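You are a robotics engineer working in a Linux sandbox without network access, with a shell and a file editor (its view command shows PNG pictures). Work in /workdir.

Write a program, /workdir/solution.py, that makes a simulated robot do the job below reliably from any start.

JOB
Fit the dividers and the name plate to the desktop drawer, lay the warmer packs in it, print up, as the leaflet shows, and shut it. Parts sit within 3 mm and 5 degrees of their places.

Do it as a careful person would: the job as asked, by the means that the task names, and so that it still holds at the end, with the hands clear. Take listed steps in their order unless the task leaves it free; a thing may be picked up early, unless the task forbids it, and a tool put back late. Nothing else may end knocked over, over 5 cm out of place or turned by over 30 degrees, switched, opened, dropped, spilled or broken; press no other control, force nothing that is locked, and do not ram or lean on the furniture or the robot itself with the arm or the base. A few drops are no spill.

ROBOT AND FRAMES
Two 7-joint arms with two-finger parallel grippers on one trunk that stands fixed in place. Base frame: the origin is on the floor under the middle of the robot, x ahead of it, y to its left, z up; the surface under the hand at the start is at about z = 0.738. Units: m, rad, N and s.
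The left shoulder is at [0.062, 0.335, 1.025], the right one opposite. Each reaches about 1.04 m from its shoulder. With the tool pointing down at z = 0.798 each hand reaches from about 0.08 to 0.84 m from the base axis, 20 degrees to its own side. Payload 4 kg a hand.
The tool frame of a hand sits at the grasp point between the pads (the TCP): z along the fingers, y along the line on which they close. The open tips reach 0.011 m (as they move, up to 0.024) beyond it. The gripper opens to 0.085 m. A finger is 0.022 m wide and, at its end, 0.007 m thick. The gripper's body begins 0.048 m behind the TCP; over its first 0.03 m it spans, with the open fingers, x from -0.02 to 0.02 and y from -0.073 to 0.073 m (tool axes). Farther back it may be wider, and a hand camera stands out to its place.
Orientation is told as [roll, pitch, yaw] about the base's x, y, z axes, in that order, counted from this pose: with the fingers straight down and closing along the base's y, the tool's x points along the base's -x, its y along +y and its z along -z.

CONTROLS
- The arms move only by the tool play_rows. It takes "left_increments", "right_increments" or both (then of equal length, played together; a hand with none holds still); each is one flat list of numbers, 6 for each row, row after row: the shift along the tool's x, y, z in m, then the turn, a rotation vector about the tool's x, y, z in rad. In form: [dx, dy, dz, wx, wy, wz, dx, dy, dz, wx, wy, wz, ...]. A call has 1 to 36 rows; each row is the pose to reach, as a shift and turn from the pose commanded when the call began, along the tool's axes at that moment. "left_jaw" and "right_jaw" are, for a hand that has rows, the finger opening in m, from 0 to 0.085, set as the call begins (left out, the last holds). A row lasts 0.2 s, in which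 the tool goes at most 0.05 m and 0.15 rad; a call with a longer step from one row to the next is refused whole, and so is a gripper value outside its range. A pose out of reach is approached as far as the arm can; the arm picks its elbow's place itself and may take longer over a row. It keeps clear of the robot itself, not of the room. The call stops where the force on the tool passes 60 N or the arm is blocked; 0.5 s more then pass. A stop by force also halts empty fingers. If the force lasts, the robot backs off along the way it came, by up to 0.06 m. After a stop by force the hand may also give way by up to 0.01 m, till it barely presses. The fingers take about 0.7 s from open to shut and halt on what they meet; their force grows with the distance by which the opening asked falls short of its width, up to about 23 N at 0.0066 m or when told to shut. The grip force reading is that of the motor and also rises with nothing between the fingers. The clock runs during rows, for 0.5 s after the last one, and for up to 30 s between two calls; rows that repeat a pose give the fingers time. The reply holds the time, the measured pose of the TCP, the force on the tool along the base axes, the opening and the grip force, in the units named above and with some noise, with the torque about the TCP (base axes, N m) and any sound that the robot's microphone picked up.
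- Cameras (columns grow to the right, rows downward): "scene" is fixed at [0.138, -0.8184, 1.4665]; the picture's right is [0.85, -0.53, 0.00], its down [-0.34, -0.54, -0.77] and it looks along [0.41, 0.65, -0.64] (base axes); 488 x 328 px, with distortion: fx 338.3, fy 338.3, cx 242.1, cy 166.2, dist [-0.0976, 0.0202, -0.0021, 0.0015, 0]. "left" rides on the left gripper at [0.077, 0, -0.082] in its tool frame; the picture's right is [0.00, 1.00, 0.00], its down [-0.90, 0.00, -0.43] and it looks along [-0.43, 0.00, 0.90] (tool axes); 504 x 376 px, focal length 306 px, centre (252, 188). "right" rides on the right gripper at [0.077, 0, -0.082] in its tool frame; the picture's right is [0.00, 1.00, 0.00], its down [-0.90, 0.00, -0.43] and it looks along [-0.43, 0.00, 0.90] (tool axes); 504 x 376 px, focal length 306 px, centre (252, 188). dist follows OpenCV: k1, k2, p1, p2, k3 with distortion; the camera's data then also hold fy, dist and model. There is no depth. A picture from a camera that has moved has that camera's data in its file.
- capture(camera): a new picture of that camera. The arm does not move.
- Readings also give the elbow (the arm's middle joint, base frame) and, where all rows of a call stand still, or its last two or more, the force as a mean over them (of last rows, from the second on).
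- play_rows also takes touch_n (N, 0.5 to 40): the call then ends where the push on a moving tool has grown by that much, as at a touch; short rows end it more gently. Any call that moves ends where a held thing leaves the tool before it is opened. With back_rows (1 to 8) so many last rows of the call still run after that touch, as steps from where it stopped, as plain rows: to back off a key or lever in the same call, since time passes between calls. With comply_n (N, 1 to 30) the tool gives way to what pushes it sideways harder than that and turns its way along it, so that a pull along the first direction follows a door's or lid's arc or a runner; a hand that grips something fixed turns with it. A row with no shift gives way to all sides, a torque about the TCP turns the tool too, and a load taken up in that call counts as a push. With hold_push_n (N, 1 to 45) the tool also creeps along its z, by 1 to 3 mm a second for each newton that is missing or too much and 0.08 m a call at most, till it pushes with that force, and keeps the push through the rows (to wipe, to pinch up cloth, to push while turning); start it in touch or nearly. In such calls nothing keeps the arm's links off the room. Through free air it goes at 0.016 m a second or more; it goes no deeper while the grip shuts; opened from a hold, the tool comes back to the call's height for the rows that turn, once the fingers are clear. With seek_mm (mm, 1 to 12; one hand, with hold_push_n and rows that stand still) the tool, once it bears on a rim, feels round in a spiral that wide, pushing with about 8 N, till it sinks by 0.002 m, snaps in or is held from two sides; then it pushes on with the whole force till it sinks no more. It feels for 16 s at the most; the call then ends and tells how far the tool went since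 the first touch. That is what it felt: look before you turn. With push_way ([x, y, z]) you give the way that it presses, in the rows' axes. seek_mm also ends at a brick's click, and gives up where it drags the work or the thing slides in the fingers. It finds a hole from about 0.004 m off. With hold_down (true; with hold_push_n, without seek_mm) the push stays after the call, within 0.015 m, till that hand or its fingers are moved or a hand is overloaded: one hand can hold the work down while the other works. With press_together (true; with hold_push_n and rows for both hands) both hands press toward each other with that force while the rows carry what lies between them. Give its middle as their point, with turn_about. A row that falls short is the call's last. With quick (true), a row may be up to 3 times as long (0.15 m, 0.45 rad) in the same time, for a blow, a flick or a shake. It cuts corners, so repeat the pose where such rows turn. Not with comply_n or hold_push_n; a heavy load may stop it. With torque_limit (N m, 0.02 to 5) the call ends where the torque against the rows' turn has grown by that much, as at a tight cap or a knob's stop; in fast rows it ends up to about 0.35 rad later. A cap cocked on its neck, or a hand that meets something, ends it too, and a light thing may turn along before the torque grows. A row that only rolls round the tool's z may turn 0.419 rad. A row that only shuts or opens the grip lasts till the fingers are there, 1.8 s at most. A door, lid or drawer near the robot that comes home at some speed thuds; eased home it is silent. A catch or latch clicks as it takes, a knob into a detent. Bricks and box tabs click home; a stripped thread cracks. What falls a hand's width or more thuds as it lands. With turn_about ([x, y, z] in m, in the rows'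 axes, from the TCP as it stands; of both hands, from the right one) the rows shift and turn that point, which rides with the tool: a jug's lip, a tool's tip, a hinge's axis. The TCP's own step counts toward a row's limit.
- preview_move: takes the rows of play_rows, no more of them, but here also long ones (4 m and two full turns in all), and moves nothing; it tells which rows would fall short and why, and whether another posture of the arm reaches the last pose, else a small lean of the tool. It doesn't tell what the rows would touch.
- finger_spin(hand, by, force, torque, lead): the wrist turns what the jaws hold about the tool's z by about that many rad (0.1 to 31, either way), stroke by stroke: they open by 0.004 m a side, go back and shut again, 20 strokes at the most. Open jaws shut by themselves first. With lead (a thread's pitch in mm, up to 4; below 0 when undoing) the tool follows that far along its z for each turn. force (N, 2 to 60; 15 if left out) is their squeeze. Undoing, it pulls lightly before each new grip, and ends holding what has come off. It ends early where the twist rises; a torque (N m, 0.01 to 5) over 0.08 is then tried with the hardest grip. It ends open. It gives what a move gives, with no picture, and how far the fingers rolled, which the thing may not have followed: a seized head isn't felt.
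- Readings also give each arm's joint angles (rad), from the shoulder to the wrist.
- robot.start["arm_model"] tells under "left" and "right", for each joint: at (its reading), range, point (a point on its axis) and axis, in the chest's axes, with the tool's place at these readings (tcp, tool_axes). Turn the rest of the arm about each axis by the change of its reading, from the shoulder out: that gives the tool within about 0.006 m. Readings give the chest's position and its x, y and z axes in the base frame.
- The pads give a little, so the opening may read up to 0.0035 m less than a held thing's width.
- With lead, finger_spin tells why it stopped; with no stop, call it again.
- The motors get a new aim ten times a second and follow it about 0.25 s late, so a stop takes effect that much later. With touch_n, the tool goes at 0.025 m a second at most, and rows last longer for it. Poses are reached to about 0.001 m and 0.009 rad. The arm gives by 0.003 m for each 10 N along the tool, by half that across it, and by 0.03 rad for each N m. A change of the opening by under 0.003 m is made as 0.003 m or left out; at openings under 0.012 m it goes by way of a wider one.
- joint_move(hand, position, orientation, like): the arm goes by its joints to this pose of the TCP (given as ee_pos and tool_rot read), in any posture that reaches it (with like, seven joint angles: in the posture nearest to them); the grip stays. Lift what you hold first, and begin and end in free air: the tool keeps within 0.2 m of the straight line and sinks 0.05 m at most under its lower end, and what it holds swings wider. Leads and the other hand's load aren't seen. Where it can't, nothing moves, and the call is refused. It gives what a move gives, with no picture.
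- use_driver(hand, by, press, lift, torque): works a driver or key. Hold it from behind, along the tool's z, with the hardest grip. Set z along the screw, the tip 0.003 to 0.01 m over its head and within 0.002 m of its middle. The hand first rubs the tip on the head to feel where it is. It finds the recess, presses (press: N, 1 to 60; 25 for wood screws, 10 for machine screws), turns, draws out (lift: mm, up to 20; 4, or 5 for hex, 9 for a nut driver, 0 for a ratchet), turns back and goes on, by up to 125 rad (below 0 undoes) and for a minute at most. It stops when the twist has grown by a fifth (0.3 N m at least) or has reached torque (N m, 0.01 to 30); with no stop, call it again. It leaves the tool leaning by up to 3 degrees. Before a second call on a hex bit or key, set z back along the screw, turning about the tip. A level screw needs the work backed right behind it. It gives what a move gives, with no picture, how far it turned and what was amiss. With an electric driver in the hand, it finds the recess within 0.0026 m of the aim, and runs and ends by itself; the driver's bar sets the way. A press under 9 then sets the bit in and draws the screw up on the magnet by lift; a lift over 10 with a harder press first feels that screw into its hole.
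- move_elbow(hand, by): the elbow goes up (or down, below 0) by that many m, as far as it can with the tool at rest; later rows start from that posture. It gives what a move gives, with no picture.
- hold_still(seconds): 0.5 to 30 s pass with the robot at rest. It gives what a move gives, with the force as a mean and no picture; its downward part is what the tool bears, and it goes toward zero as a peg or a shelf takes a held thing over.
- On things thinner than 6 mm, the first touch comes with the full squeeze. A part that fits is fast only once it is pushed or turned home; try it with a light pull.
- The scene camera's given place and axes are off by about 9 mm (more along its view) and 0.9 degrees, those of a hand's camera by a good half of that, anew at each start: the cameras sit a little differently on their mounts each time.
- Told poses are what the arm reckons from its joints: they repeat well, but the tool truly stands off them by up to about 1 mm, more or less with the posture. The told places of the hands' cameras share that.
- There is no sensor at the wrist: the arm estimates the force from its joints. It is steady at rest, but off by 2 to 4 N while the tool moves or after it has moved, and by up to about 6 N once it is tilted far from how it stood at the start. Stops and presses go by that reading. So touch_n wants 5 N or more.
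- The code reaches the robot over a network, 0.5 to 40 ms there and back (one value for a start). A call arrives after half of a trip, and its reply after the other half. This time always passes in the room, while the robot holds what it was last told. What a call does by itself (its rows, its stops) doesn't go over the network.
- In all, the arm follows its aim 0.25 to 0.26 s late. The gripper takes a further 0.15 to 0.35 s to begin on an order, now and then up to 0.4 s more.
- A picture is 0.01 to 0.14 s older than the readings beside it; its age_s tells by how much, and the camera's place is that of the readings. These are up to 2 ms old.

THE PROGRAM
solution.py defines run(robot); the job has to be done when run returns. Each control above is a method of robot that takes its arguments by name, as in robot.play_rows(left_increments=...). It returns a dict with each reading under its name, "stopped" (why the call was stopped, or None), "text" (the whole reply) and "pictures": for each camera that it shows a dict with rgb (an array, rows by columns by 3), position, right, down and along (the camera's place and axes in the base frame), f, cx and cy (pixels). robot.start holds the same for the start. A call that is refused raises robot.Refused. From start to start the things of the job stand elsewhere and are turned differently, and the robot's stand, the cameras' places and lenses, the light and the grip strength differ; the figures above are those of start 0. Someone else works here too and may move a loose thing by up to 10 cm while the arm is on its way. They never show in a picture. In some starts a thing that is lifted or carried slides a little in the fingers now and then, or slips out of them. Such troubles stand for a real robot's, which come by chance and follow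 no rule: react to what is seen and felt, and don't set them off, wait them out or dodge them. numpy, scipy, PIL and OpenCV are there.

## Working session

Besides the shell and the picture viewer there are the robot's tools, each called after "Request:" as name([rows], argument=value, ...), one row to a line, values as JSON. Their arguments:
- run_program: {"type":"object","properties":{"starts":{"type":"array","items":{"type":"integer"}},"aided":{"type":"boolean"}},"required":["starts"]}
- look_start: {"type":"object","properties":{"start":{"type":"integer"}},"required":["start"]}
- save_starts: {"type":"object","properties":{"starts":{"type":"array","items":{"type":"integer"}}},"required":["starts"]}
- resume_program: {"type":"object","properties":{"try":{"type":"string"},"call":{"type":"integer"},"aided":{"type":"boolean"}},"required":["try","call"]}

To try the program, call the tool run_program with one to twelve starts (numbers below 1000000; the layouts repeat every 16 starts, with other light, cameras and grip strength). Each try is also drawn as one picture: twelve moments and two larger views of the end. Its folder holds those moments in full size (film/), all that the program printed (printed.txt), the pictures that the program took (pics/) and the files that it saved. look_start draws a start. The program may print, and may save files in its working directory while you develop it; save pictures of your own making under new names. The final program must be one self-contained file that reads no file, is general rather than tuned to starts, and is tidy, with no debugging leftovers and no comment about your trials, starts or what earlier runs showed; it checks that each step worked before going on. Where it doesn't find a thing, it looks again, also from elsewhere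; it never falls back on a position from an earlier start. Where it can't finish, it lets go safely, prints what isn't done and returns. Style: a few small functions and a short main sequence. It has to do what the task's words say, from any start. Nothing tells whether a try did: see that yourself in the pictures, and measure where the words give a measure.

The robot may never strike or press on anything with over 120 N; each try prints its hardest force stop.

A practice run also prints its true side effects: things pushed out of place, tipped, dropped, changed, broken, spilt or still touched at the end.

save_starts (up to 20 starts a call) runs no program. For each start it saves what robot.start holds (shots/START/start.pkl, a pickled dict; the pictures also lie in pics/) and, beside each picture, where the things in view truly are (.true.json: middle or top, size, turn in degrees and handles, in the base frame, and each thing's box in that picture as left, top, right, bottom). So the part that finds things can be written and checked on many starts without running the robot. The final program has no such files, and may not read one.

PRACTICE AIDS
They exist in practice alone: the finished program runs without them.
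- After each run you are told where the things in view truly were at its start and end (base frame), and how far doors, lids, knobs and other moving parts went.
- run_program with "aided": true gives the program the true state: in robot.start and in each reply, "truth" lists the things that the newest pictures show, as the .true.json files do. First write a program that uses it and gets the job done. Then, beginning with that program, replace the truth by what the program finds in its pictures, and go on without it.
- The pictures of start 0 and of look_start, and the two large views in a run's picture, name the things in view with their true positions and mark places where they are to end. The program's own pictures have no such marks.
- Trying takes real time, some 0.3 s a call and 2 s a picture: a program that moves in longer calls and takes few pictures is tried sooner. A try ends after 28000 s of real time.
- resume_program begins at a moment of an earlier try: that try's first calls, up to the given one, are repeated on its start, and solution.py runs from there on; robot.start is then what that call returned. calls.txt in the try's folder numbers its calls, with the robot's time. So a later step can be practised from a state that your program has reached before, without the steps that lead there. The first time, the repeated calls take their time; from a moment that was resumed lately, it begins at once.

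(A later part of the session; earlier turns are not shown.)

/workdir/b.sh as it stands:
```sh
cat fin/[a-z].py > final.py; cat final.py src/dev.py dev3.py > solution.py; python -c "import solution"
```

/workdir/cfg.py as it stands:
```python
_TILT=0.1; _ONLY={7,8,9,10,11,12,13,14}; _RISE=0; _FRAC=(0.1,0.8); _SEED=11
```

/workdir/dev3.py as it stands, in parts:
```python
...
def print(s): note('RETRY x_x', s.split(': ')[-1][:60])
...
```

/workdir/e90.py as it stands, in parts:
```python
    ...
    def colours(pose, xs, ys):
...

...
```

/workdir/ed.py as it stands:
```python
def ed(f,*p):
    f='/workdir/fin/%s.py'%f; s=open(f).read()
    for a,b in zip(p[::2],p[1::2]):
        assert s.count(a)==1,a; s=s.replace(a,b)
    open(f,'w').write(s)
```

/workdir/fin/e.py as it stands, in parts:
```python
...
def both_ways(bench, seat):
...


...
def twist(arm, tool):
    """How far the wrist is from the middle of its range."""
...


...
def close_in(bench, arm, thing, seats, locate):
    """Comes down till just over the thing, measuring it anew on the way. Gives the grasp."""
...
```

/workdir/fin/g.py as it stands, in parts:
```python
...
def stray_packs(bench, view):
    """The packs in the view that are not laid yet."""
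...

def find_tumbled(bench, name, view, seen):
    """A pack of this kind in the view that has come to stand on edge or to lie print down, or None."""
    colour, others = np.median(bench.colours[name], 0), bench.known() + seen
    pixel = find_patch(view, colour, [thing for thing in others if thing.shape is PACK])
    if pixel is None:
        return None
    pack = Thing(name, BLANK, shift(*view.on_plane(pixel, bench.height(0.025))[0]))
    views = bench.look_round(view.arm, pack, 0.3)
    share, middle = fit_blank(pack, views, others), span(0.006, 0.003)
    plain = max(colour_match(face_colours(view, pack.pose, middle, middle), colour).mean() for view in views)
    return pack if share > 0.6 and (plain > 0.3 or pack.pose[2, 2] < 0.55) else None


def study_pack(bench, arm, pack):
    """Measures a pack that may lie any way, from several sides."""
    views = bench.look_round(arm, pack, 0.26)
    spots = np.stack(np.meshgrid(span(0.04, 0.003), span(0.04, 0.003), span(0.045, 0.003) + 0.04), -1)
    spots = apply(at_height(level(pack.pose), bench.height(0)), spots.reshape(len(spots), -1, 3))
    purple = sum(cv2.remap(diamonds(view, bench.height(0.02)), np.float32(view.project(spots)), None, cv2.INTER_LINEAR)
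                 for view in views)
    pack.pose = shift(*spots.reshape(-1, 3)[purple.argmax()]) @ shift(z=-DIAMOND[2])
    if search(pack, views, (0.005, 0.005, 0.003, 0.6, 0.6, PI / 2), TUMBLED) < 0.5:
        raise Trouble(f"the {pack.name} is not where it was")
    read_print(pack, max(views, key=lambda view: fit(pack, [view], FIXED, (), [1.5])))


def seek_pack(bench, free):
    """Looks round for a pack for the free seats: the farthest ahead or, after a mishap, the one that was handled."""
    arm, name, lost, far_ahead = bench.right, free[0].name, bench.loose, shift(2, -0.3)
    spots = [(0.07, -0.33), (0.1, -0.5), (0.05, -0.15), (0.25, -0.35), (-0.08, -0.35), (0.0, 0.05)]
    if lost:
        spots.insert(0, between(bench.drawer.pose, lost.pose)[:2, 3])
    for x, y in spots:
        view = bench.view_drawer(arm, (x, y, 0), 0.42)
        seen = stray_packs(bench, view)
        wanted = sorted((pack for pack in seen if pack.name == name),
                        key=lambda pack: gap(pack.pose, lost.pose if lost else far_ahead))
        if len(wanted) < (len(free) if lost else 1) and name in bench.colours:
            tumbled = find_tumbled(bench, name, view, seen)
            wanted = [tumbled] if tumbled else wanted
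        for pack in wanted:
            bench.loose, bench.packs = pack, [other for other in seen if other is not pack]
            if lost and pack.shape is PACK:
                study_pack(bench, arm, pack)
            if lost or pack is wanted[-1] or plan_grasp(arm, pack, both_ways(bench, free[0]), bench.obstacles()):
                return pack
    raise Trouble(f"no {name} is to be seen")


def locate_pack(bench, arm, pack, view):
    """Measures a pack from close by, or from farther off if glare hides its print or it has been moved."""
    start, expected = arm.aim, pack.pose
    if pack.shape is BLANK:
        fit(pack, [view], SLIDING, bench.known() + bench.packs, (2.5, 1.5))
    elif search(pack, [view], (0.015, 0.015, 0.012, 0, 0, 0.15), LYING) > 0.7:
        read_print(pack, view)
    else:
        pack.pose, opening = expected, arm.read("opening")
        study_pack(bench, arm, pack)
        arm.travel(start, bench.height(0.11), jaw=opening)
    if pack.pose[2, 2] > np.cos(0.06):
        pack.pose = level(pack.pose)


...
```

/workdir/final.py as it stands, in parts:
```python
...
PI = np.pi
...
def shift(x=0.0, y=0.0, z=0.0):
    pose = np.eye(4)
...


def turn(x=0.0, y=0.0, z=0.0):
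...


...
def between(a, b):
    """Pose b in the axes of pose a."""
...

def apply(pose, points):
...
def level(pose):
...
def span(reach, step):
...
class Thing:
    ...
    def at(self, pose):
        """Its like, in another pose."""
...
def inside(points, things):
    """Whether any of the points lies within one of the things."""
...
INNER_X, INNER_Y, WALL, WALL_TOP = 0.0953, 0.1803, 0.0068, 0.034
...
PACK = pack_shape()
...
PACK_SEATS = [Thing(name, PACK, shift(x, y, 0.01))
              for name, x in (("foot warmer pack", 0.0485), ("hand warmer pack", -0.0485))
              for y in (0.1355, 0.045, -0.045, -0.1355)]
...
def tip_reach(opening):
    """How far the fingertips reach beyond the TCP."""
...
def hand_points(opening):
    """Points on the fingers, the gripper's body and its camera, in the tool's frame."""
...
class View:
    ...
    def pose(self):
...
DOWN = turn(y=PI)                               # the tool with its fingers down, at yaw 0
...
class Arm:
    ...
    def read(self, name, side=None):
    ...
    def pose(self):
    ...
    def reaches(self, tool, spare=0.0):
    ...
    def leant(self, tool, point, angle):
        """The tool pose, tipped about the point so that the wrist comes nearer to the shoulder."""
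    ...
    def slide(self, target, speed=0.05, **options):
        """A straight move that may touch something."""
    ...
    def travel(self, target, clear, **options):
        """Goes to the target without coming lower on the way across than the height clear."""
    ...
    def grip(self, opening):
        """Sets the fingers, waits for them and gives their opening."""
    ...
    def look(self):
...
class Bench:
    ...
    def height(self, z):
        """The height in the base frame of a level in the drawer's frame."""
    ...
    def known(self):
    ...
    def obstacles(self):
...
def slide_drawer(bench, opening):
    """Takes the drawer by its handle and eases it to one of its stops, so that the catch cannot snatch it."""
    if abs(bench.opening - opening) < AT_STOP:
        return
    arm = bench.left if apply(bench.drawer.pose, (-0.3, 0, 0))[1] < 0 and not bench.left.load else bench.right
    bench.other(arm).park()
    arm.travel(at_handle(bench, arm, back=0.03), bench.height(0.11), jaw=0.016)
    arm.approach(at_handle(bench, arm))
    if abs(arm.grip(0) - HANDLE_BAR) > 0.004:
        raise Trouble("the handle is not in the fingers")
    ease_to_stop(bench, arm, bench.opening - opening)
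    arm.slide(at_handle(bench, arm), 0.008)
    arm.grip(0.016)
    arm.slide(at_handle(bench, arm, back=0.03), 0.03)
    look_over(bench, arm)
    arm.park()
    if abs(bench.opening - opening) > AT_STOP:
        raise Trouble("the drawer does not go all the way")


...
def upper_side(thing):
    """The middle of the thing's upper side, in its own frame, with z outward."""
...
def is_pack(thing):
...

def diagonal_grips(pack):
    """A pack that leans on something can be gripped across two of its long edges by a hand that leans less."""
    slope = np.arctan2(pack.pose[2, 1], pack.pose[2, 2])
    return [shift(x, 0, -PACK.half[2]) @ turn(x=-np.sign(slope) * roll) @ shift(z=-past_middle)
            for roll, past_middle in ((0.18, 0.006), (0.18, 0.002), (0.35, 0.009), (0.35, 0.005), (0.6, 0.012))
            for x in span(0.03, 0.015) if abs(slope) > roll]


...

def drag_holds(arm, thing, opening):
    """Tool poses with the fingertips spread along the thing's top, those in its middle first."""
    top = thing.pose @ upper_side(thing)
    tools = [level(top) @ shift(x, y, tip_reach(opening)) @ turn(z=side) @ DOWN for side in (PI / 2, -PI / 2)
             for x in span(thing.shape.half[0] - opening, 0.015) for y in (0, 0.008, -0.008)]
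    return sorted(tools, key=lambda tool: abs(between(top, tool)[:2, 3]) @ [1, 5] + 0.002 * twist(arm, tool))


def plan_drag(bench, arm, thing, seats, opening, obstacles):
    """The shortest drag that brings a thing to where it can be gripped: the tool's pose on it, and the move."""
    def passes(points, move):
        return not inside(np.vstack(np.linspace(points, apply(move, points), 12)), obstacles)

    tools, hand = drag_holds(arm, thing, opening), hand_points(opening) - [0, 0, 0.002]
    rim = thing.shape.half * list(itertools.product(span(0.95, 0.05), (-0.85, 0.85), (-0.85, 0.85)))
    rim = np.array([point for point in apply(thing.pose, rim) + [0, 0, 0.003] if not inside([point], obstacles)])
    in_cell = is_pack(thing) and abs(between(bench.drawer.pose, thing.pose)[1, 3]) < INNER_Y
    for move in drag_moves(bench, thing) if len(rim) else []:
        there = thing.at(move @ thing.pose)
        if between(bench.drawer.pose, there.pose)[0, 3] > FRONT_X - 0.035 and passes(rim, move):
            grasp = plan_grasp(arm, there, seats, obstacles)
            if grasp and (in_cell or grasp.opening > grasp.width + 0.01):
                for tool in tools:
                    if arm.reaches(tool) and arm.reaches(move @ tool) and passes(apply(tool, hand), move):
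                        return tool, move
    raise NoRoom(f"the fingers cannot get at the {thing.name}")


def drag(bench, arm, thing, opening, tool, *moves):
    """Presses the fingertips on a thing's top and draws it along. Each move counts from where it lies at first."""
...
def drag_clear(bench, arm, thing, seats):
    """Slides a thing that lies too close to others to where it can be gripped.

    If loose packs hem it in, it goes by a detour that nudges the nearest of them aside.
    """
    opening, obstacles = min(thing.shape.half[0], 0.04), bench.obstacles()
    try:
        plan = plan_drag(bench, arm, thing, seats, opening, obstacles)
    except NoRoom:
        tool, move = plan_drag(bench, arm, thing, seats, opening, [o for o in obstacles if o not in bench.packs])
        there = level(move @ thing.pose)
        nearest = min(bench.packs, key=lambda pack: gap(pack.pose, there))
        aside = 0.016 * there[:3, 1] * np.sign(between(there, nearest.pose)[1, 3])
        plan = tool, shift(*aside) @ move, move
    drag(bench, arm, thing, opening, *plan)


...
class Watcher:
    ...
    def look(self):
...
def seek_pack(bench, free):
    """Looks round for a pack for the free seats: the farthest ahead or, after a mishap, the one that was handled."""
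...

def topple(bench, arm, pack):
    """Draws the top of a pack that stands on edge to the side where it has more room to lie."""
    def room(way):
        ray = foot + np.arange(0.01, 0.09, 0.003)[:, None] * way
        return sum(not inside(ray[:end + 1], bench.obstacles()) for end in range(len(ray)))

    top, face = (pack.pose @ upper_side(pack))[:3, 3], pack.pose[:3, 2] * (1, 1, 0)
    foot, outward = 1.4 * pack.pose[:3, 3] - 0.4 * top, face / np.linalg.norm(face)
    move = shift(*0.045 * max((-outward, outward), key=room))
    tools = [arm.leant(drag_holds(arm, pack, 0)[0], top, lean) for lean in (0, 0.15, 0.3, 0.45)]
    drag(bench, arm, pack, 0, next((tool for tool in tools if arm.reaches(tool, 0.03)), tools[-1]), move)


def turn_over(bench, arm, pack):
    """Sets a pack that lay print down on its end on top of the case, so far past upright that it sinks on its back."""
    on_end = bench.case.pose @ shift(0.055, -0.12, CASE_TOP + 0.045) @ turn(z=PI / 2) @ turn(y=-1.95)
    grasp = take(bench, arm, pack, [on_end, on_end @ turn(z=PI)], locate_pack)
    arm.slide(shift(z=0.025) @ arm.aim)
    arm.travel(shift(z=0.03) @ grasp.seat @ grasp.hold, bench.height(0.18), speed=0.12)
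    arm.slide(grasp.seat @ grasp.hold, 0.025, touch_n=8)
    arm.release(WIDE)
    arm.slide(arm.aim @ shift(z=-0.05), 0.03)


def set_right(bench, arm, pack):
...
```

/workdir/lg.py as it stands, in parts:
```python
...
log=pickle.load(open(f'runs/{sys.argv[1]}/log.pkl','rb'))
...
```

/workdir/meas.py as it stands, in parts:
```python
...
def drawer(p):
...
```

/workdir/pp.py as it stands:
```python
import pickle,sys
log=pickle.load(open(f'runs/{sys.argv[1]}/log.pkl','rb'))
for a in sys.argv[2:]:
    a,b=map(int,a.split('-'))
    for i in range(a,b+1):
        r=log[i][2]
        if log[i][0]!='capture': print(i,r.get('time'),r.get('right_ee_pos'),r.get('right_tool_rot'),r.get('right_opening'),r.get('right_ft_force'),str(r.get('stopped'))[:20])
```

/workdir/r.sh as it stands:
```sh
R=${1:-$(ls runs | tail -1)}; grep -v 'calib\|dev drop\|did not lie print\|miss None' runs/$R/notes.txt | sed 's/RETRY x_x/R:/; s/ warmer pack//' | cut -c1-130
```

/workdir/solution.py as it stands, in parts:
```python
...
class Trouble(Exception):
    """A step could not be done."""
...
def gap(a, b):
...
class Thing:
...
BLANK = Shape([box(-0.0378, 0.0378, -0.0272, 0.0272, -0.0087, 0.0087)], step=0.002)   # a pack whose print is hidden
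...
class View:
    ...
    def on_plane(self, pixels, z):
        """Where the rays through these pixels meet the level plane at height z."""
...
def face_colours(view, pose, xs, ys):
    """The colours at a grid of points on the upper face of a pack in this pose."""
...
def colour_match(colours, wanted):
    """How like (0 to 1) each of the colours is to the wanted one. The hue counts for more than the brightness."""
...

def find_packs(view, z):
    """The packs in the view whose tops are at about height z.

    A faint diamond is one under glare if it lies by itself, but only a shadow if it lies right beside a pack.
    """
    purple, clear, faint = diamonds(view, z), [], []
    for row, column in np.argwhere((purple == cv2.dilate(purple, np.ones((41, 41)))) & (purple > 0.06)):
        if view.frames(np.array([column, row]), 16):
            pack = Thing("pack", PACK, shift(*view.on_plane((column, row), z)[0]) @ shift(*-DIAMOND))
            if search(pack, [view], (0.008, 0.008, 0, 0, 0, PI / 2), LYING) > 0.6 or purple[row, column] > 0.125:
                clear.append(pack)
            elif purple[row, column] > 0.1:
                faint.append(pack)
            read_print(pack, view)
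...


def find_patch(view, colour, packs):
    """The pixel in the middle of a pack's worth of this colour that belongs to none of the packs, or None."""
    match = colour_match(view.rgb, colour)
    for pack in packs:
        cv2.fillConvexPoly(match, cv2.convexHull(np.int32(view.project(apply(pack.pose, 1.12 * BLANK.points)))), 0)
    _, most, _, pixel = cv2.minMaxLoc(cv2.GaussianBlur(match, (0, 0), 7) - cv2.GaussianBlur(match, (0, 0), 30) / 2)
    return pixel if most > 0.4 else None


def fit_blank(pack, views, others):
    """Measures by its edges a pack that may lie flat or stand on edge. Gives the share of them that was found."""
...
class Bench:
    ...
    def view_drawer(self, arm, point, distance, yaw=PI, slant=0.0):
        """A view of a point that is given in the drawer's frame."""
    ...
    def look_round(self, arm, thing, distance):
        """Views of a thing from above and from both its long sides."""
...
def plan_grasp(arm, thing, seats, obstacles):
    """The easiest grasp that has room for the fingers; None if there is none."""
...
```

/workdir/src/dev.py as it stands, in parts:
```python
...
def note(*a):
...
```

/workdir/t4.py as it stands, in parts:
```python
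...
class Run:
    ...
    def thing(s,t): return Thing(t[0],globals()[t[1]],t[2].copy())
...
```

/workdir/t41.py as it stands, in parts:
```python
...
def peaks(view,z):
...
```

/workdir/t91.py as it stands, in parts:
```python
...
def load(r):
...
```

Request:
resume_program(try="040_start74", call=163)

```text
start 74: the program ran to its end; ended at 1571 s after 665 calls; force stops 0; side effects: none; picture: runs/074_start74/film.png
truly, at the start (base frame, m): long divider middle [0.601, 0.25, 0.764], turned -9.0 degrees; short divider middle [0.528, 0.297, 0.764], turned -9.0 degrees; short divider middle [0.533, 0.332, 0.764], turned -9.0 degrees; short divider middle [0.539, 0.366, 0.764], turned -9.0 degrees; name plate middle [0.684, 0.328, 0.766], turned -99.0 degrees; foot warmer pack middle [0.392, -0.274, 0.758], turned -93.0 degrees; foot warmer pack middle [0.474, -0.372, 0.758], turned -94.0 degrees; foot warmer pack middle [0.565, -0.382, 0.758], turned 87.0 degrees; foot warmer pack middle [0.666, -0.304, 0.758], turned -92.0 degrees; hand warmer pack middle [0.382, -0.362, 0.758], turned -100.0 degrees; hand warmer pack middle [0.483, -0.284, 0.758], turned 82.0 degrees; hand warmer pack middle [0.575, -0.294, 0.758], turned -99.0 degrees; hand warmer pack middle [0.669, -0.377, 0.758], turned 84.0 degrees; warmer tray middle [0.524, -0.333, 0.747], turned -96.0 degrees; desktop drawer middle [0.48, 0.002, 0.769], slid to 0.2 (shut 0.0, open 0.2); desktop drawer unit middle [0.719, -0.028, 0.778], turned -97.0 degrees
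truly, at the end (base frame, m): long divider middle [0.515, -0.002, 0.775], turned -97.0 degrees; short divider middle [0.527, 0.087, 0.775], turned -7.0 degrees; short divider middle [0.515, -0.002, 0.775], turned -7.0 degrees; short divider middle [0.504, -0.091, 0.775], turned -7.0 degrees; name plate middle [0.684, 0.328, 0.766], turned -99.0 degrees; foot warmer pack middle [0.569, 0.037, 0.769], turned -97.0 degrees; foot warmer pack middle [0.558, -0.052, 0.769], turned -97.0 degrees; foot warmer pack middle [0.547, -0.142, 0.769], turned 83.0 degrees; foot warmer pack middle [0.58, 0.127, 0.769], turned -97.0 degrees; hand warmer pack middle [0.462, -0.04, 0.769], turned -97.0 degrees; hand warmer pack middle [0.451, -0.129, 0.769], turned 81.0 degrees; hand warmer pack middle [0.473, 0.049, 0.769], turned -97.0 degrees; hand warmer pack middle [0.484, 0.138, 0.769], turned 83.0 degrees; desktop drawer middle [0.48, 0.002, 0.769], slid to 0.2 (shut 0.0, open 0.2); desktop drawer unit middle [0.719, -0.028, 0.778], turned -97.0 degrees; divider tray middle [0.611, 0.309, 0.751], turned -99.0 degrees
truly, parts that move: desktop drawer slides from 0 (shut) to 200 (open) mm: 200 at the start, 200 to 200 on the way, 200 at the end
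```

```bash
cd /workdir && sh r.sh | grep -v 'took 0.056 (0.056\|does not lie in'
```

```text
14 DROP travel 0.2353
32 blank foot 0.9442 (196 -281 0.0565) tilt 0 []
40 took 0.0544 (0.056) 0.0574 lean 43
47 turned lean 69 camera -0.932 (-0.794 1.52 -1.26 1.35 0.129 0.864 -1.5)
63 blank foot 0.9268 (-88.1 -286 -0.747) tilt 0 []
69 studied (151 -121 65.9) tilt 0
89 miss 0.0007717
102 DROP travel 0.375
119 studied (67.3 -225 0.73) tilt 14
125 drag foot (-102 -228 0.73)
143 studied (-89.7 -288 0.0456) tilt 1
156 drag foot (-88.9 -296 0.105)
175 studied (-90.3 -296 -0.491) tilt 0
197 miss 0.0005063
210 DROP travel 0.3077
226 studied (17.4 -306 19.6) tilt 0
247 miss 0.0004677
249 R: the fingers cannot get at the foot.
260 studied (-64.9 -224 0.677) tilt 13
266 drag foot (-72.9 -255 0.677)
284 studied (-73.9 -253 2.42) tilt 6
295 DROP travel 0.375
314 studied (-45 -216 -1.48) tilt 12
319 drag foot (-44.7 -240 -1.48)
337 studied (-44.4 -230 1.15) tilt 19
342 drag foot (-88.9 -255 1.15)
360 studied (-88.8 -254 2.68) tilt 7
382 miss 0.0005622
395 DROP travel 0.5714
412 blank hand 0.905 (-86.4 -375 0.551) tilt 0 []
418 studied (48 -133 38.7) tilt 12
439 miss 0.0003055
452 DROP travel 0.2
468 studied (109 -280 -0.44) tilt 0
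490 miss 0.0004938
503 DROP travel 0.7273
520 blank hand 0.9373 (-86.7 -374 0.0671) tilt 0 []
526 studied (-48.5 -131 10.8) tilt 0
535 drag hand (-48.5 -136 9.6)
548 miss 0.001108
561 DROP travel 0.5714
579 blank hand 0.9545 (-63.9 -223 0.507) tilt 17 []
584 drag hand (-94 -225 0.507)
599 blank hand 0.9187 (-84.6 -227 0.163) tilt 19 []
604 drag hand (-99.6 -227 0.163)
619 blank hand 0.9578 (-96.9 -227 -0.131) tilt 19 []
627 took 0.0544 (0.0565) 0.0684 lean 32
634 turned lean 86 camera -0.9975 (-0.436 1.24 -0.169 1.29 -1.23 1.54 -0.637)
646 studied (152 -139 65.3) tilt 0
666 miss 0.0006997
```

```bash
cd /workdir && cat > r2.sh <<'E'
sh r.sh $1 | grep -v 'took 0.056 (0.056\|does not lie in\|took 0.0544 (0.056' | sed 's/ camera.*//; s/ \[\]//'
E
echo "_TILT=0.1; _ONLY={7,8,9,10,11,12,13,14}; _RISE=0; _FRAC=(0.15,0.7); _SEED=12" > cfg.py; sh b.sh; python rs.py 040_start71 179 8 ex12.py cfg.py; python -c "import solution"
```

```text
(no output)
```

Request:
resume_program(try="040_start71", call=179)

```text
start 71: the program ran to its end; ended at 1121 s after 357 calls; force stops 0; side effects: none; picture: runs/075_start71/film.png
truly, at the start (base frame, m): long divider middle [0.586, 0.401, 0.766], turned 11.0 degrees; short divider middle [0.501, 0.42, 0.766], turned 11.0 degrees; short divider middle [0.495, 0.455, 0.766], turned 11.0 degrees; short divider middle [0.489, 0.489, 0.766], turned 11.0 degrees; name plate middle [0.639, 0.502, 0.768], turned -79.0 degrees; foot warmer pack middle [0.504, -0.173, 0.76], turned -82.0 degrees; foot warmer pack middle [0.604, -0.251, 0.76], turned -83.0 degrees; foot warmer pack middle [0.696, -0.243, 0.76], turned 98.0 degrees; foot warmer pack middle [0.779, -0.146, 0.76], turned -81.0 degrees; hand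 warmer pack middle [0.513, -0.26, 0.76], turned -89.0 degrees; hand warmer pack middle [0.596, -0.164, 0.76], turned 93.0 degrees; hand warmer pack middle [0.687, -0.155, 0.76], turned -88.0 degrees; hand warmer pack middle [0.787, -0.234, 0.76], turned -87.0 degrees; desktop drawer middle [0.555, 0.117, 0.771], slid to 0.1762 (shut 0.0, open 0.2); warmer tray middle [0.646, -0.203, 0.749], turned -85.0 degrees; divider tray middle [0.575, 0.459, 0.753], turned -79.0 degrees
truly, at the end (base frame, m): long divider middle [0.566, 0.119, 0.777], turned -84.0 degrees; short divider middle [0.558, 0.208, 0.777], turned 6.0 degrees; short divider middle [0.566, 0.119, 0.777], turned 6.0 degrees; short divider middle [0.575, 0.029, 0.777], turned 6.0 degrees; name plate middle [0.639, 0.502, 0.768], turned -80.0 degrees; foot warmer pack middle [0.61, 0.169, 0.771], turned -84.0 degrees; foot warmer pack middle [0.586, -0.094, 0.766], turned 96.0 degrees; foot warmer pack middle [0.622, 0.057, 0.796], turned 121.0 degrees; foot warmer pack middle [0.6, 0.259, 0.771], turned -85.0 degrees; hand warmer pack middle [0.513, -0.261, 0.76], turned -88.0 degrees; hand warmer pack middle [0.596, -0.165, 0.76], turned 94.0 degrees; hand warmer pack middle [0.687, -0.156, 0.76], turned -87.0 degrees; hand warmer pack middle [0.787, -0.235, 0.76], turned -86.0 degrees; divider tray middle [0.575, 0.46, 0.753], turned -80.0 degrees; warmer tray middle [0.646, -0.204, 0.749], turned -84.0 degrees; desktop drawer middle [0.531, 0.115, 0.771], slid to 0.2 (shut 0.0, open 0.2)
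truly, parts that move: desktop drawer slides from 0 (shut) to 200 (open) mm: 176.2 at the start, 176.2 to 200 on the way, 200 at the end
```

```bash
cd /workdir && sh r2.sh; python rs.py 040_start77 180 8 ex12.py cfg.py; python -c "import solution"
```

```text
11 took 0.056 (0.0559) 0.07 lean 26
14 DROP travel 0.4706
31 blank foot 0.9462 (92.5 -371 -0.00866) tilt 0
37 studied (119 -85 65.9) tilt 1
44 took 0.056 (0.0559) 0.07 lean 26
57 miss 0.0005651
67 took 0.056 (0.0559) 0.07 lean 11
70 DROP travel 0.6875
89 blank foot 0.9211 (0.857 -371 0.551) tilt 0
95 studied (-90.8 -283 -0.0817) tilt 1
103 took 0.056 (0.0559) 0.07 lean 11
117 miss 0.000471
127 took 0.056 (0.0559) 0.07 lean 0
130 DROP travel 0.4286
146 blank foot 0.8826 (27.6 -212 8.66) tilt 37
151 drag foot (-32.3 -228 8.66)
166 blank foot 0.9131 (17.9 -212 8.26) tilt 37
171 drag foot (-27.1 -220 8.26)
186 blank foot 0.9272 (11.8 -212 8.67) tilt 37
191 drag foot (-33.2 -220 8.67)
206 blank foot 0.9 (6.75 -212 8.57) tilt 36
211 drag foot (-23.2 -229 8.57)
226 blank foot 0.9249 (6.84 -212 7.84) tilt 36
231 drag foot (-23.2 -220 7.84)
246 blank foot 0.9133 (5.25 -212 8.51) tilt 36
251 drag foot (-24.7 -228 8.51)
266 blank foot 0.9319 (4.42 -212 7.97) tilt 35
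271 drag foot (-25.6 -228 7.97)
286 blank foot 0.9277 (3.75 -212 8.48) tilt 35
291 drag foot (-26.2 -229 8.48)
307 blank foot 0.9296 (3.36 -212 8.69) tilt 35
312 drag foot (-26.7 -220 8.69)
328 blank foot 0.9085 (2.15 -212 7.83) tilt 35
333 drag foot (-27.8 -220 7.83)
348 blank foot 0.939 (0.465 -212 8.05) tilt 34
353 drag foot (-29.5 -220 8.05)
358 R: lay a foot, lay a foot warmer pack, lay a hand w
```

Request:
resume_program(try="040_start77", call=180)

```text
start 77: the program ran to its end; ended at 1510 s after 642 calls; force stops 0; side effects: none; picture: runs/076_start77/film.png
truly, at the start (base frame, m): long divider middle [0.636, 0.312, 0.754], turned 8.0 degrees; short divider middle [0.552, 0.336, 0.754], turned 8.0 degrees; short divider middle [0.548, 0.37, 0.754], turned 8.0 degrees; short divider middle [0.543, 0.405, 0.754], turned 8.0 degrees; name plate middle [0.694, 0.41, 0.756], turned -82.0 degrees; foot warmer pack middle [0.454, -0.263, 0.748], turned -88.0 degrees; foot warmer pack middle [0.544, -0.352, 0.748], turned -89.0 degrees; foot warmer pack middle [0.636, -0.354, 0.748], turned 92.0 degrees; foot warmer pack middle [0.73, -0.268, 0.748], turned -87.0 degrees; hand warmer pack middle [0.452, -0.351, 0.748], turned -95.0 degrees; hand warmer pack middle [0.546, -0.264, 0.748], turned 87.0 degrees; hand warmer pack middle [0.638, -0.266, 0.748], turned -94.0 degrees; hand warmer pack middle [0.728, -0.356, 0.748], turned -93.0 degrees; warmer tray middle [0.591, -0.309, 0.737], turned -91.0 degrees; desktop drawer middle [0.514, 0.01, 0.76], slid to 0.1954 (shut 0.0, open 0.2)
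truly, at the end (base frame, m): long divider middle [0.546, 0.01, 0.765], turned -91.0 degrees; short divider middle [0.547, 0.1, 0.765], turned -1.0 degrees; short divider middle [0.546, 0.01, 0.765], turned -1.0 degrees; short divider middle [0.544, -0.08, 0.765], turned -1.0 degrees; name plate middle [0.694, 0.41, 0.756], turned -82.0 degrees; foot warmer pack middle [0.592, -0.126, 0.759], turned -91.0 degrees; foot warmer pack middle [0.594, -0.036, 0.759], turned -91.0 degrees; foot warmer pack middle [0.595, 0.055, 0.759], turned 89.0 degrees; foot warmer pack middle [0.596, 0.145, 0.759], turned -91.0 degrees; hand warmer pack middle [0.495, -0.124, 0.759], turned -91.0 degrees; hand warmer pack middle [0.496, -0.035, 0.759], turned 89.0 degrees; hand warmer pack middle [0.498, 0.057, 0.759], turned -91.0 degrees; hand warmer pack middle [0.5, 0.147, 0.759], turned -91.0 degrees; desktop drawer middle [0.51, 0.01, 0.76], slid to 0.1995 (shut 0.0, open 0.2); desktop drawer unit middle [0.75, 0.006, 0.768], turned -91.0 degrees; divider tray middle [0.628, 0.371, 0.741], turned -82.0 degrees
truly, parts that move: desktop drawer slides from 0 (shut) to 200 (open) mm: 195.4 at the start, 195.4 to 200 on the way, 199.5 at the end
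```

```bash
cd /workdir && sh r2.sh
```

```text
14 DROP travel 0.4118
32 studied (141 -134 65.6) tilt 0
52 miss 0.000619
65 DROP travel 0.4375
81 blank foot 0.9292 (82.5 -227 5.05) tilt 31
86 drag foot (142 -268 5.05)
101 blank foot 0.9032 (139 -265 -0.0289) tilt 0
106 drag foot (94 -265 -0.0289)
121 blank foot 0.9397 (94 -266 -0.66) tilt 0
129 R: the foot is not in the fingers.
145 blank foot 0.9552 (97.2 -266 -0.259) tilt 0
150 drag foot (97.1 -250 -0.259)
165 blank foot 0.9004 (98 -261 -0.209) tilt 0
170 drag foot (143 -269 -0.209)
187 blank foot 0.9574 (139 -269 -1.26) tilt 0
193 drag foot (139 -277 -1.26)
208 blank foot 0.9382 (139 -280 -0.537) tilt 0
217 R: it slipped out of the fingers.
232 blank foot 0.9582 (138 -281 -0.699) tilt 0
247 turned lean 69
263 blank foot 0.8908 (-86.4 -274 -0.386) tilt 0
269 studied (155 -140 65.5) tilt 0
289 miss 0.0005901
302 DROP travel 0.4615
319 blank foot 0.7025 (28.6 -210 12.1) tilt 66
324 toppled
339 studied (28.9 -216 -0.407) tilt 17
345 drag foot (28.8 -248 -0.407)
363 studied (30.6 -261 -0.85) tilt 0
385 miss 0.0006478
398 DROP travel 0.3333
414 studied (-71.3 -262 -0.54) tilt 0
436 miss 0.0001697
448 R: it slipped out of the fingers.
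463 blank hand 0.9167 (-86.3 -363 -0.889) tilt 0
469 studied (190 -364 -0.335) tilt 0
491 miss 0.001121
504 DROP travel 0.4706
520 studied (48 -154 36.3) tilt 16
541 miss 0.001068
554 DROP travel 0.25
570 studied (-5.63 -263 -0.944) tilt 0
592 miss 0.0006593
605 DROP travel 0.5
621 studied (-71.1 -268 -1.17) tilt 0
643 miss 0.0003928
```

```bash
cd /workdir && python lg.py 075_start71 p 80,139,141,143,145,345; grep -A12 'foot warmer' shots/0/pics/*scene*.true.json | tr -d ' \n' | cut -c1-300; cat > ex15.py <<'E'

def lay_pack(bench, name):
    arm = bench.right
    pack = seek_pack(bench, PACK_SEATS[:4])
    g = close_in(bench, arm, pack, both_ways(bench, PACK_SEATS[0]), locate_pack)
    tool = min((pack.pose @ shift(z=-0.005) @ turn(z=s) @ DOWN @ shift(z=-tip_reach(0.085)) for s in (PI / 2, -PI / 2)), key=lambda t: twist(arm, t))
    arm.travel(shift(z=0.03) @ tool, bench.height(0.1), jaw=0.085); arm.look()
    note('down', arm.slide(tool, 0.01, touch_n=8), (arm.pose - tool)[2, 3], arm.read('ft_force'), arm.read('opening')); arm.look()
    note('grip', arm.grip(0.069)); arm.look()
    arm.slide(shift(z=0.03) @ arm.aim); arm.look(); note('up', arm.read('opening'))
    arm.slide(shift(z=-0.03) @ arm.aim); arm.grip(0.085); arm.slide(shift(z=0.04) @ arm.aim); arm.look()
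E
python rs.py 040_start74 163 1 ex15.py; python -c "import solution"
```

```text
{"time_s":0.0,"things":[{"name":"longdivider","centre":[0.632,0.156,0.76],"size":[0.359,0.004,0.032],"yaw":-13.0,"tilt":0,"foot_top_z":[0.744,0.776],"box":[169,116,245,136]},{"name":"shortdivider","centre":[0.562,0.209,0.76],"size":[0.189,0.004,0.032],"yaw":-13.0,"tilt":0,"foot_top_z":[0.744,0.776],
```

View /workdir/my/d1.png

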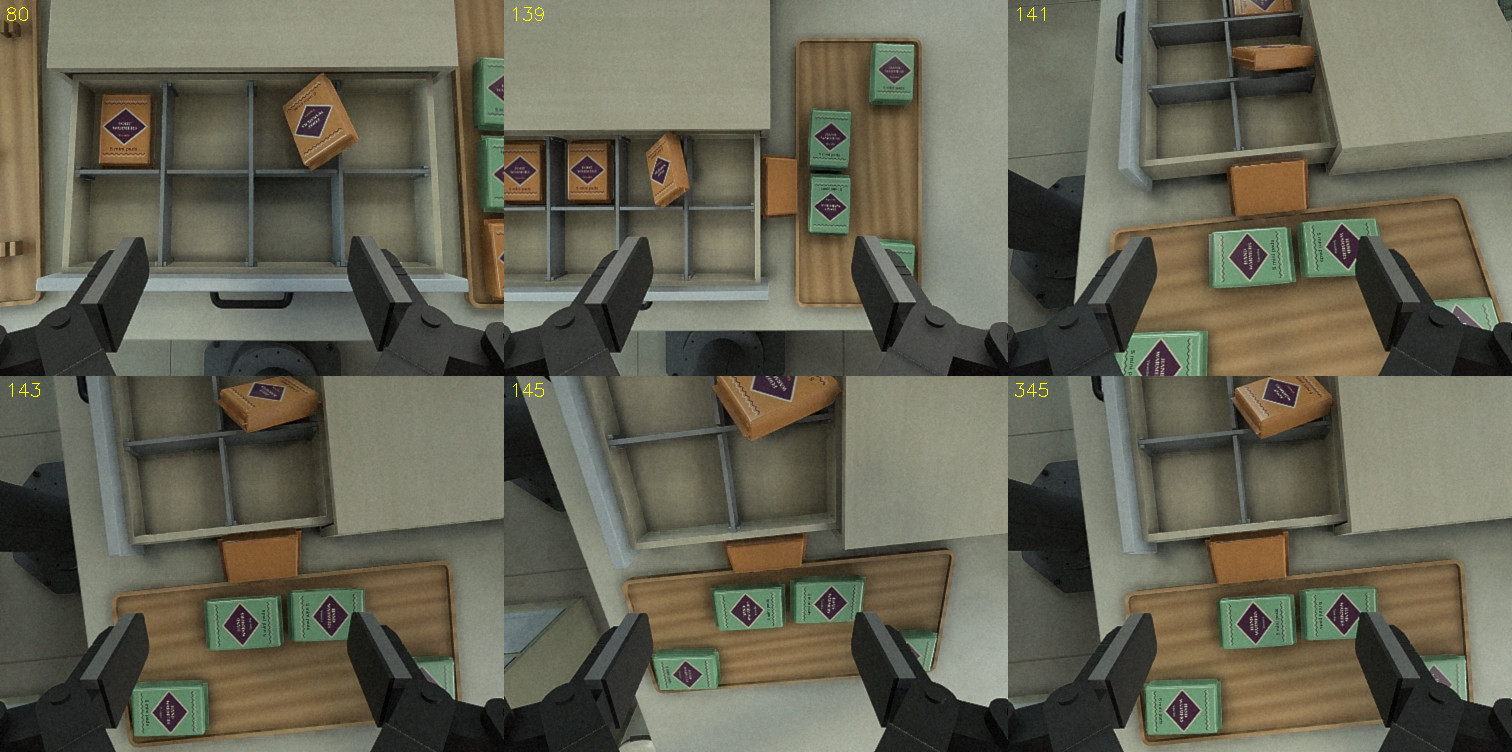

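Request:
resume_program(try="040_start74", call=163)

```text
start 74: the program ran to its end; ended at 902 s after 385 calls; force stops 0; side effects: none; picture: runs/077_start74/film.png
truly, at the start (base frame, m): long divider middle [0.601, 0.25, 0.764], turned -9.0 degrees; short divider middle [0.528, 0.297, 0.764], turned -9.0 degrees; short divider middle [0.533, 0.332, 0.764], turned -9.0 degrees; short divider middle [0.539, 0.366, 0.764], turned -9.0 degrees; name plate middle [0.684, 0.328, 0.766], turned -99.0 degrees; foot warmer pack middle [0.392, -0.274, 0.758], turned -93.0 degrees; foot warmer pack middle [0.474, -0.372, 0.758], turned -94.0 degrees; foot warmer pack middle [0.565, -0.382, 0.758], turned 87.0 degrees; foot warmer pack middle [0.666, -0.304, 0.758], turned -92.0 degrees; hand warmer pack middle [0.382, -0.362, 0.758], turned -100.0 degrees; hand warmer pack middle [0.483, -0.284, 0.758], turned 82.0 degrees; hand warmer pack middle [0.575, -0.294, 0.758], turned -99.0 degrees; hand warmer pack middle [0.669, -0.377, 0.758], turned 84.0 degrees; warmer tray middle [0.524, -0.333, 0.747], turned -96.0 degrees; desktop drawer middle [0.48, 0.002, 0.769], slid to 0.2 (shut 0.0, open 0.2); desktop drawer unit middle [0.719, -0.028, 0.778], turned -97.0 degrees
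truly, at the end (base frame, m): long divider middle [0.515, -0.002, 0.775], turned -97.0 degrees; short divider middle [0.527, 0.087, 0.775], turned -7.0 degrees; short divider middle [0.515, -0.002, 0.775], turned -7.0 degrees; short divider middle [0.504, -0.091, 0.775], turned -7.0 degrees; name plate middle [0.684, 0.328, 0.766], turned -99.0 degrees; foot warmer pack middle [0.392, -0.274, 0.758], turned -93.0 degrees; foot warmer pack middle [0.474, -0.372, 0.758], turned -94.0 degrees; foot warmer pack middle [0.566, -0.381, 0.758], turned 87.0 degrees; foot warmer pack middle [0.67, -0.304, 0.758], turned -92.0 degrees; hand warmer pack middle [0.383, -0.362, 0.758], turned -100.0 degrees; hand warmer pack middle [0.484, -0.284, 0.758], turned 82.0 degrees; hand warmer pack middle [0.573, -0.294, 0.758], turned -99.0 degrees; hand warmer pack middle [0.67, -0.377, 0.758], turned 84.0 degrees; warmer tray middle [0.525, -0.333, 0.747], turned -96.0 degrees; divider tray middle [0.611, 0.309, 0.751], turned -99.0 degrees
truly, parts that move: desktop drawer slides from 0 (shut) to 200 (open) mm: 200 at the start, 200 to 200 on the way, 200 at the end
```

```bash
cd /workdir && sh r2.sh
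```

```text
13 down True 0.003395 (0.2 -0.4 5) (0.0855)
15 grip 0.0855
17 R: it slipped out of the fingers.
30 blank foot 0.8996 (-87.7 -286 -0.549) tilt 0
36 studied (188 -280 0.148) tilt 0
46 down True 0.00346 (-0.7 0.6 4.3) (0.0855)
48 grip 0.0855
50 R: it slipped out of the fingers.
63 blank foot 0.9052 (-87.7 -286 -0.408) tilt 0
69 studied (189 -280 -0.324) tilt 0
79 down True 0.003144 (-0.8 -0.7 5.6) (0.0855)
81 grip 0.0855
83 R: it slipped out of the fingers.
96 blank foot 0.9006 (-87.9 -286 -0.0858) tilt 0
102 studied (189 -280 -0.33) tilt 0
112 down True 0.003235 (-2.2 -1.6 5.1) (0.0855)
114 grip 0.0855
116 R: it slipped out of the fingers.
129 blank foot 0.8611 (-87.6 -286 -0.406) tilt 0
135 studied (189 -280 -0.274) tilt 0
145 down True 0.003136 (-1.7 0 6.6) (0.0855)
147 grip 0.0855
149 R: it slipped out of the fingers.
162 blank foot 0.9257 (-87.7 -286 -0.215) tilt 0
168 studied (189 -280 0.106) tilt 0
178 down True 0.003539 (-1.6 -0.4 5.6) (0.0855)
180 grip 0.0855
182 R: it slipped out of the fingers.
195 blank foot 0.9111 (-87.5 -286 -0.317) tilt 0
201 studied (190 -280 -0.228) tilt 0
211 down True 0.003311 (1.3 -1 4.1) (0.0855)
213 grip 0.0853
215 R: it slipped out of the fingers.
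228 blank foot 0.9204 (-87.5 -286 0.0399) tilt 0
234 studied (190 -280 -0.0694) tilt 0
244 down True 0.003271 (-1.4 -1.3 5.5) (0.0855)
246 grip 0.0855
248 R: it slipped out of the fingers.
261 blank foot 0.9026 (-87.8 -286 -0.483) tilt 0
267 studied (191 -280 -0.334) tilt 0
277 down True 0.003407 (-0.5 -0.4 3.7) (0.0855)
279 grip 0.0855
281 R: it slipped out of the fingers.
294 blank foot 0.9164 (-87.6 -286 -0.321) tilt 0
301 studied (191 -280 -0.0655) tilt 0
311 down True 0.003726 (-1 0.1 4.1) (0.0855)
313 grip 0.0848
315 R: it slipped out of the fingers.
328 blank foot 0.9145 (-87.5 -285 -0.367) tilt 0
334 studied (191 -280 -0.171) tilt 0
344 down True 0.003491 (-1.5 -0.5 4.6) (0.0855)
346 grip 0.0855
348 R: it slipped out of the fingers.
361 blank foot 0.9312 (-87.5 -285 -0.398) tilt 0
367 studied (191 -280 -0.292) tilt 0
377 down True 0.003573 (2.3 -0.3 4) (0.0855)
379 grip 0.0855
381 R: it slipped out of the fingers.
386 R: lay a foot, lay a foot warmer pack, lay a foot w
```

```bash
cd /workdir && python lg.py 077_start74 p 11,13,15; python pp.py 077_start74 10-17; python - <<'E'
import json,glob
print([t for t in json.load(open(glob.glob('/workdir/shots/0/pics/*scene*.true.json')[0]))['things'] if 'pack' in t['name']][0])
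E
```

```text
10 301.7 [0.6671, -0.3033, 0.7934] [0.0, 0.0, -1.609] 0.0853 [0.0, -0.4, 0.6] None
12 305.6 [0.6673, -0.3036, 0.767] [-0.002, 0.002, -1.609] 0.0855 [0.2, -0.4, 5.0] None
14 307.2 [0.6673, -0.3035, 0.7671] [0.0, 0.002, -1.609] 0.0855 [-0.2, -0.9, 4.5] None
16 308.5 [0.6668, -0.3032, 0.7894] [0.0, -0.003, -1.609] 0.0693 [0.1, -1.5, -1.0] stopped in row 5 (ri
17 309.6 [0.6667, -0.3031, 0.7889] [0.0, -0.003, -1.609] 0.0725 [-1.4, -1.7, 0.7] None
{'name': 'foot warmer pack', 'centre': [0.4, -0.358, 0.754], 'size': [0.056, 0.086, 0.02], 'yaw': -101.0, 'tilt': 0, 'foot_top_z': [0.744, 0.764], 'box': [216, 231, 254, 259]}
```

View /workdir/my/d1.png

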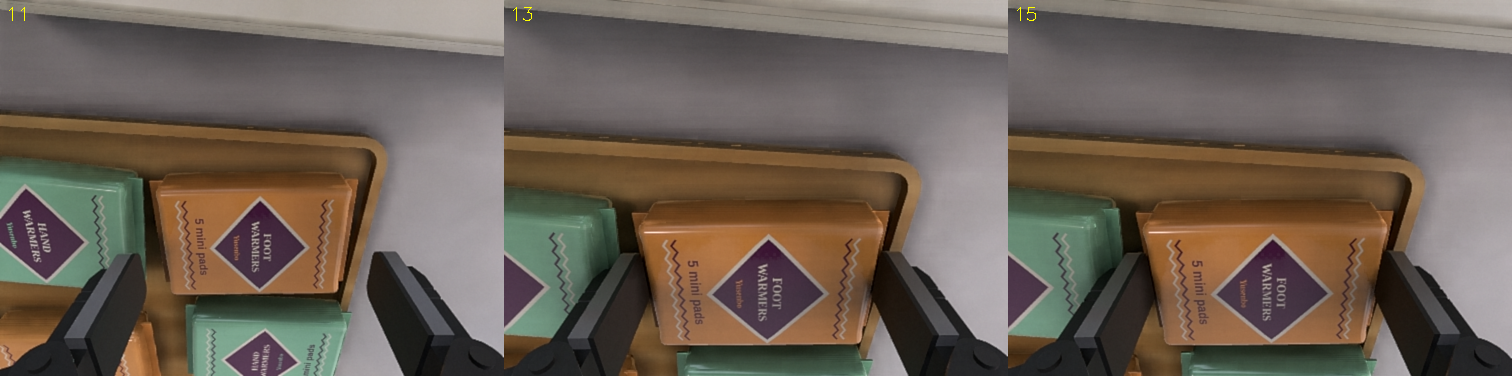

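```bash
cd /workdir && python - <<'E'
from ed import ed
ed('e', '''def drag_holds(arm, thing, opening):
    """Tool poses with the fingertips spread along the thing's top, those in its middle first."""
    top = thing.pose @ upper_side(thing)
''', '''def drag_holds(arm, top, reach, opening):
    """Tool poses with the fingertips spread along a top, within reach of its middle; the nearest to it first."""
''',
'span(thing.shape.half[0] - opening, 0.015) for y in (0, 0.008', 'span(reach, 0.015) for y in (0, 0.008',
'''    tools, hand = drag_holds(arm, thing, opening), hand_points(opening) - [0, 0, 0.002]
''', '''    tools = drag_holds(arm, thing.pose @ upper_side(thing), thing.shape.half[0] - opening, opening)
    hand = hand_points(opening) - [0, 0, 0.002]
''',
'''    in_cell = is_pack(thing) and abs(between(bench.drawer.pose, thing.pose)[1, 3]) < INNER_Y
''', '',
'(in_cell or', '(is_over_cells(bench, thing) or',
'''def diagonal_grips(pack):''', '''def is_over_cells(bench, thing):
    return is_pack(thing) and abs(between(bench.drawer.pose, thing.pose)[1, 3]) < INNER_Y


def diagonal_grips(pack):''')
import re
s=open('fin/g.py').read()
a=s.index('def topple('); b=s.index('def turn_over(')
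s=s[:a]+'''def topple(bench, arm, pack):
    """Draws the upper edge of a pack that stands or leans steeply to the side where it has more room to lie."""
    def room(way):
        ray = pack.pose[:3, 3] + np.arange(0.01, 0.09, 0.003)[:, None] * way - (0, 0, 0.01)
        return sum(not inside(ray[:end + 1], bench.known()) for end in range(len(ray)))

    edge = pack.pose @ shift(*PACK.half * (0, np.sign(pack.pose[2, 1]), pack.pose[2, 2]))
    across = level(pack.pose)[:3, 1]
    move = shift(*(0.045 + 0.03 * pack.pose[2, 2]) * max((across, -across), key=room))
    for lean, upright in itertools.product((0, 0.15, 0.3, 0.45), drag_holds(arm, edge, 0, 0)):
        tool = arm.leant(upright, edge[:3, 3], lean)
        if arm.reaches(tool, 0.03) and not inside(apply(tool @ shift(z=0.004), hand_points(0)), bench.obstacles()):
            return drag(bench, arm, pack, 0, tool, move)
    return drag_clear(bench, arm, pack, [])


def free_up(bench, arm, pack):
    """Moves a pack that the fingers cannot get at."""
    if abs(pack.pose[2, 1]) > 0.5 and not is_over_cells(bench, pack):
        return topple(bench, arm, pack)
    return drag_clear(bench, arm, pack, [])


'''+s[b:]
s=s.replace('''    except NoRoom:
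        return drag_clear(bench, arm, pack, [])''','''    except NoRoom:
        return free_up(bench, arm, pack)''').replace('''            arm = bench.left
        drag_clear(bench, arm, pack, [])''','''            arm = bench.left
        free_up(bench, arm, pack)''')
open('fin/g.py','w').write(s)
E
sh b.sh; python rs.py 075_start71 | cut -c1-260; cat > t101.py <<'E'
import pickle,numpy as np,sys
exec(open('final.py').read())
from PIL import Image
R=sys.argv[1]
F=pickle.load(open(f'runs/{R}/fits.pkl','rb')); log=pickle.load(open(f'runs/{R}/log.pkl','rb'))
for f in F:
    if f['by']=='find_packs' and f['at']==int(sys.argv[2]): print(f['at'],round(f['share'],2),f['after'][:3,3].round(3))
E
python t101.py 075_start71 83; python lg.py 075_start71 p 82
```

```text
[(0, 'step', 7), (14, 'let_go', 7), (20, 'step', 7), (56, 'step', 8), (70, 'let_go', 8), (77, 'step', 8), (116, 'step', 9), (130, 'let_go', 9), (135, 'step', 9), (150, 'let_go', 9), (155, 'step', 9), (170, 'let_go', 9), (175, 'step', 9), (190, 'let_go', 9), (1
83 1.0 [ 0.686 -0.156  0.757]
83 1.0 [0.6   0.261 0.766]
83 0.59 [0.615 0.058 0.722]
83 1.0 [ 0.59  -0.164  0.758]
83 0.0 [ 0.505 -0.17   0.762]
```

View /workdir/my/d1.png

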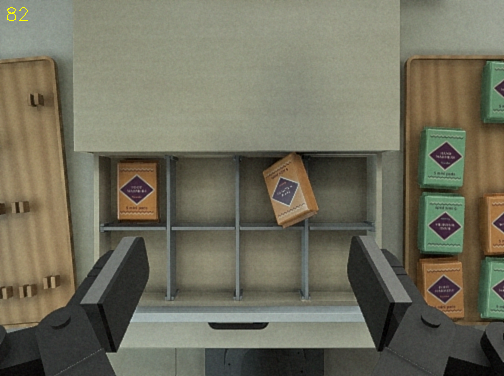

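```bash
cd /workdir && python - <<'E'
from ed import ed
ed('b', '''def find_packs(view, z):''', '''def peaks(image, least):
    """The pixels where an image is higher than all around them."""
    return np.argwhere((image == cv2.dilate(image, np.ones((41, 41)))) & (image > least))[:, ::-1]


def find_packs(view, z):''',
'''    for row, column in np.argwhere((purple == cv2.dilate(purple, np.ones((41, 41)))) & (purple > 0.06)):
''', '''    for column, row in peaks(purple, 0.06):
''',
'''def find_patch(view, colour, packs):
    """The pixel in the middle of a pack's worth of this colour that belongs to none of the packs, or None."""
''', '''def find_patches(view, colour, packs):
    """The pixels in the middle of each pack's worth of this colour that belongs to none of the packs."""
''',
'''    _, most, _, pixel = cv2.minMaxLoc(cv2.GaussianBlur(match, (0, 0), 7) - cv2.GaussianBlur(match, (0, 0), 30) / 2)
    return pixel if most > 0.4 else None
''', '''    return peaks(cv2.GaussianBlur(match, (0, 0), 7) - cv2.GaussianBlur(match, (0, 0), 30) / 2, 0.4)
''')
s=open('fin/g.py').read()
a=s.index('def find_tumbled('); b=s.index('def study_pack(')
s=s[:a]+'''def blank_packs(bench, name, view, seen):
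    """What else in the view has the colour of this kind of pack: one may stand on edge or lie print down."""
    packs = [thing for thing in bench.known() + seen if thing.shape is PACK]
    pixels = find_patches(view, np.median(bench.colours[name], 0), packs) if name in bench.colours else []
    return [Thing(name, BLANK, shift(*view.on_plane(pixel, bench.height(0.025))[0])) for pixel in pixels]


'''+s[b:]
a=s.index('def seek_pack('); b=s.index('def locate_pack(')
s=s[:a]+'''def study_blank(bench, arm, pack):
    """Measures by its edges a pack of which only the colour was seen. Tells whether there is one."""
    views, middle = bench.look_round(arm, pack, 0.3), span(0.006, 0.003)
    if fit_blank(pack, views, bench.known() + bench.packs) < 0.6:
        return False
    colour = np.median(bench.colours[pack.name], 0)
    plain = max(colour_match(face_colours(view, pack.pose, middle, middle), colour).mean() for view in views)
    if plain < 0.3 and pack.pose[2, 2] > 0.55:          # its print is up after all
        pack.shape = PACK
        study_pack(bench, arm, pack)
    return True


def seek_pack(bench, free):
    """Looks round for a pack for the free seats: the farthest ahead or, after a mishap, the one that was handled."""
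    def rank(pack):
        if lost:
            return gap(pack.pose, lost.pose) - 0.06 * (pack.shape is BLANK) - 0.1 * is_over_cells(bench, pack)
        return gap(pack.pose, shift(2, -0.3))

    arm, name, lost = bench.right, free[0].name, bench.loose
    spots = [(0.07, -0.33), (0.1, -0.5), (0.05, -0.15), (0.25, -0.35), (-0.08, -0.35), (0.0, 0.05)]
    for x, y in [between(bench.drawer.pose, lost.pose)[:2, 3]] + spots if lost else spots:
        view = bench.view_drawer(arm, (x, y, 0), 0.42)
        seen = stray_packs(bench, view)
        wanted = [pack for pack in seen if pack.name == name]
        if len(wanted) < (len(free) if lost else 1):
            wanted += blank_packs(bench, name, view, seen)
        wanted.sort(key=rank)
        for pack in wanted:
            bench.loose, bench.packs = pack, [other for other in seen if other is not pack]
            if pack.shape is BLANK:
                if study_blank(bench, arm, pack):
                    return pack
            elif lost:
                study_pack(bench, arm, pack)
                return pack
            elif pack is wanted[-1] or plan_grasp(arm, pack, both_ways(bench, free[0]), bench.obstacles()):
                return pack
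    raise Trouble(f"no {name} is to be seen")


'''+s[b:]
open('fin/g.py','w').write(s)
E
sh b.sh; python rs.py 075_start71 135 6 ex12.py cfg.py; echo '_dropped.add(9)' >> solution.py; python -c "import solution"
```

```text
(no output)
```

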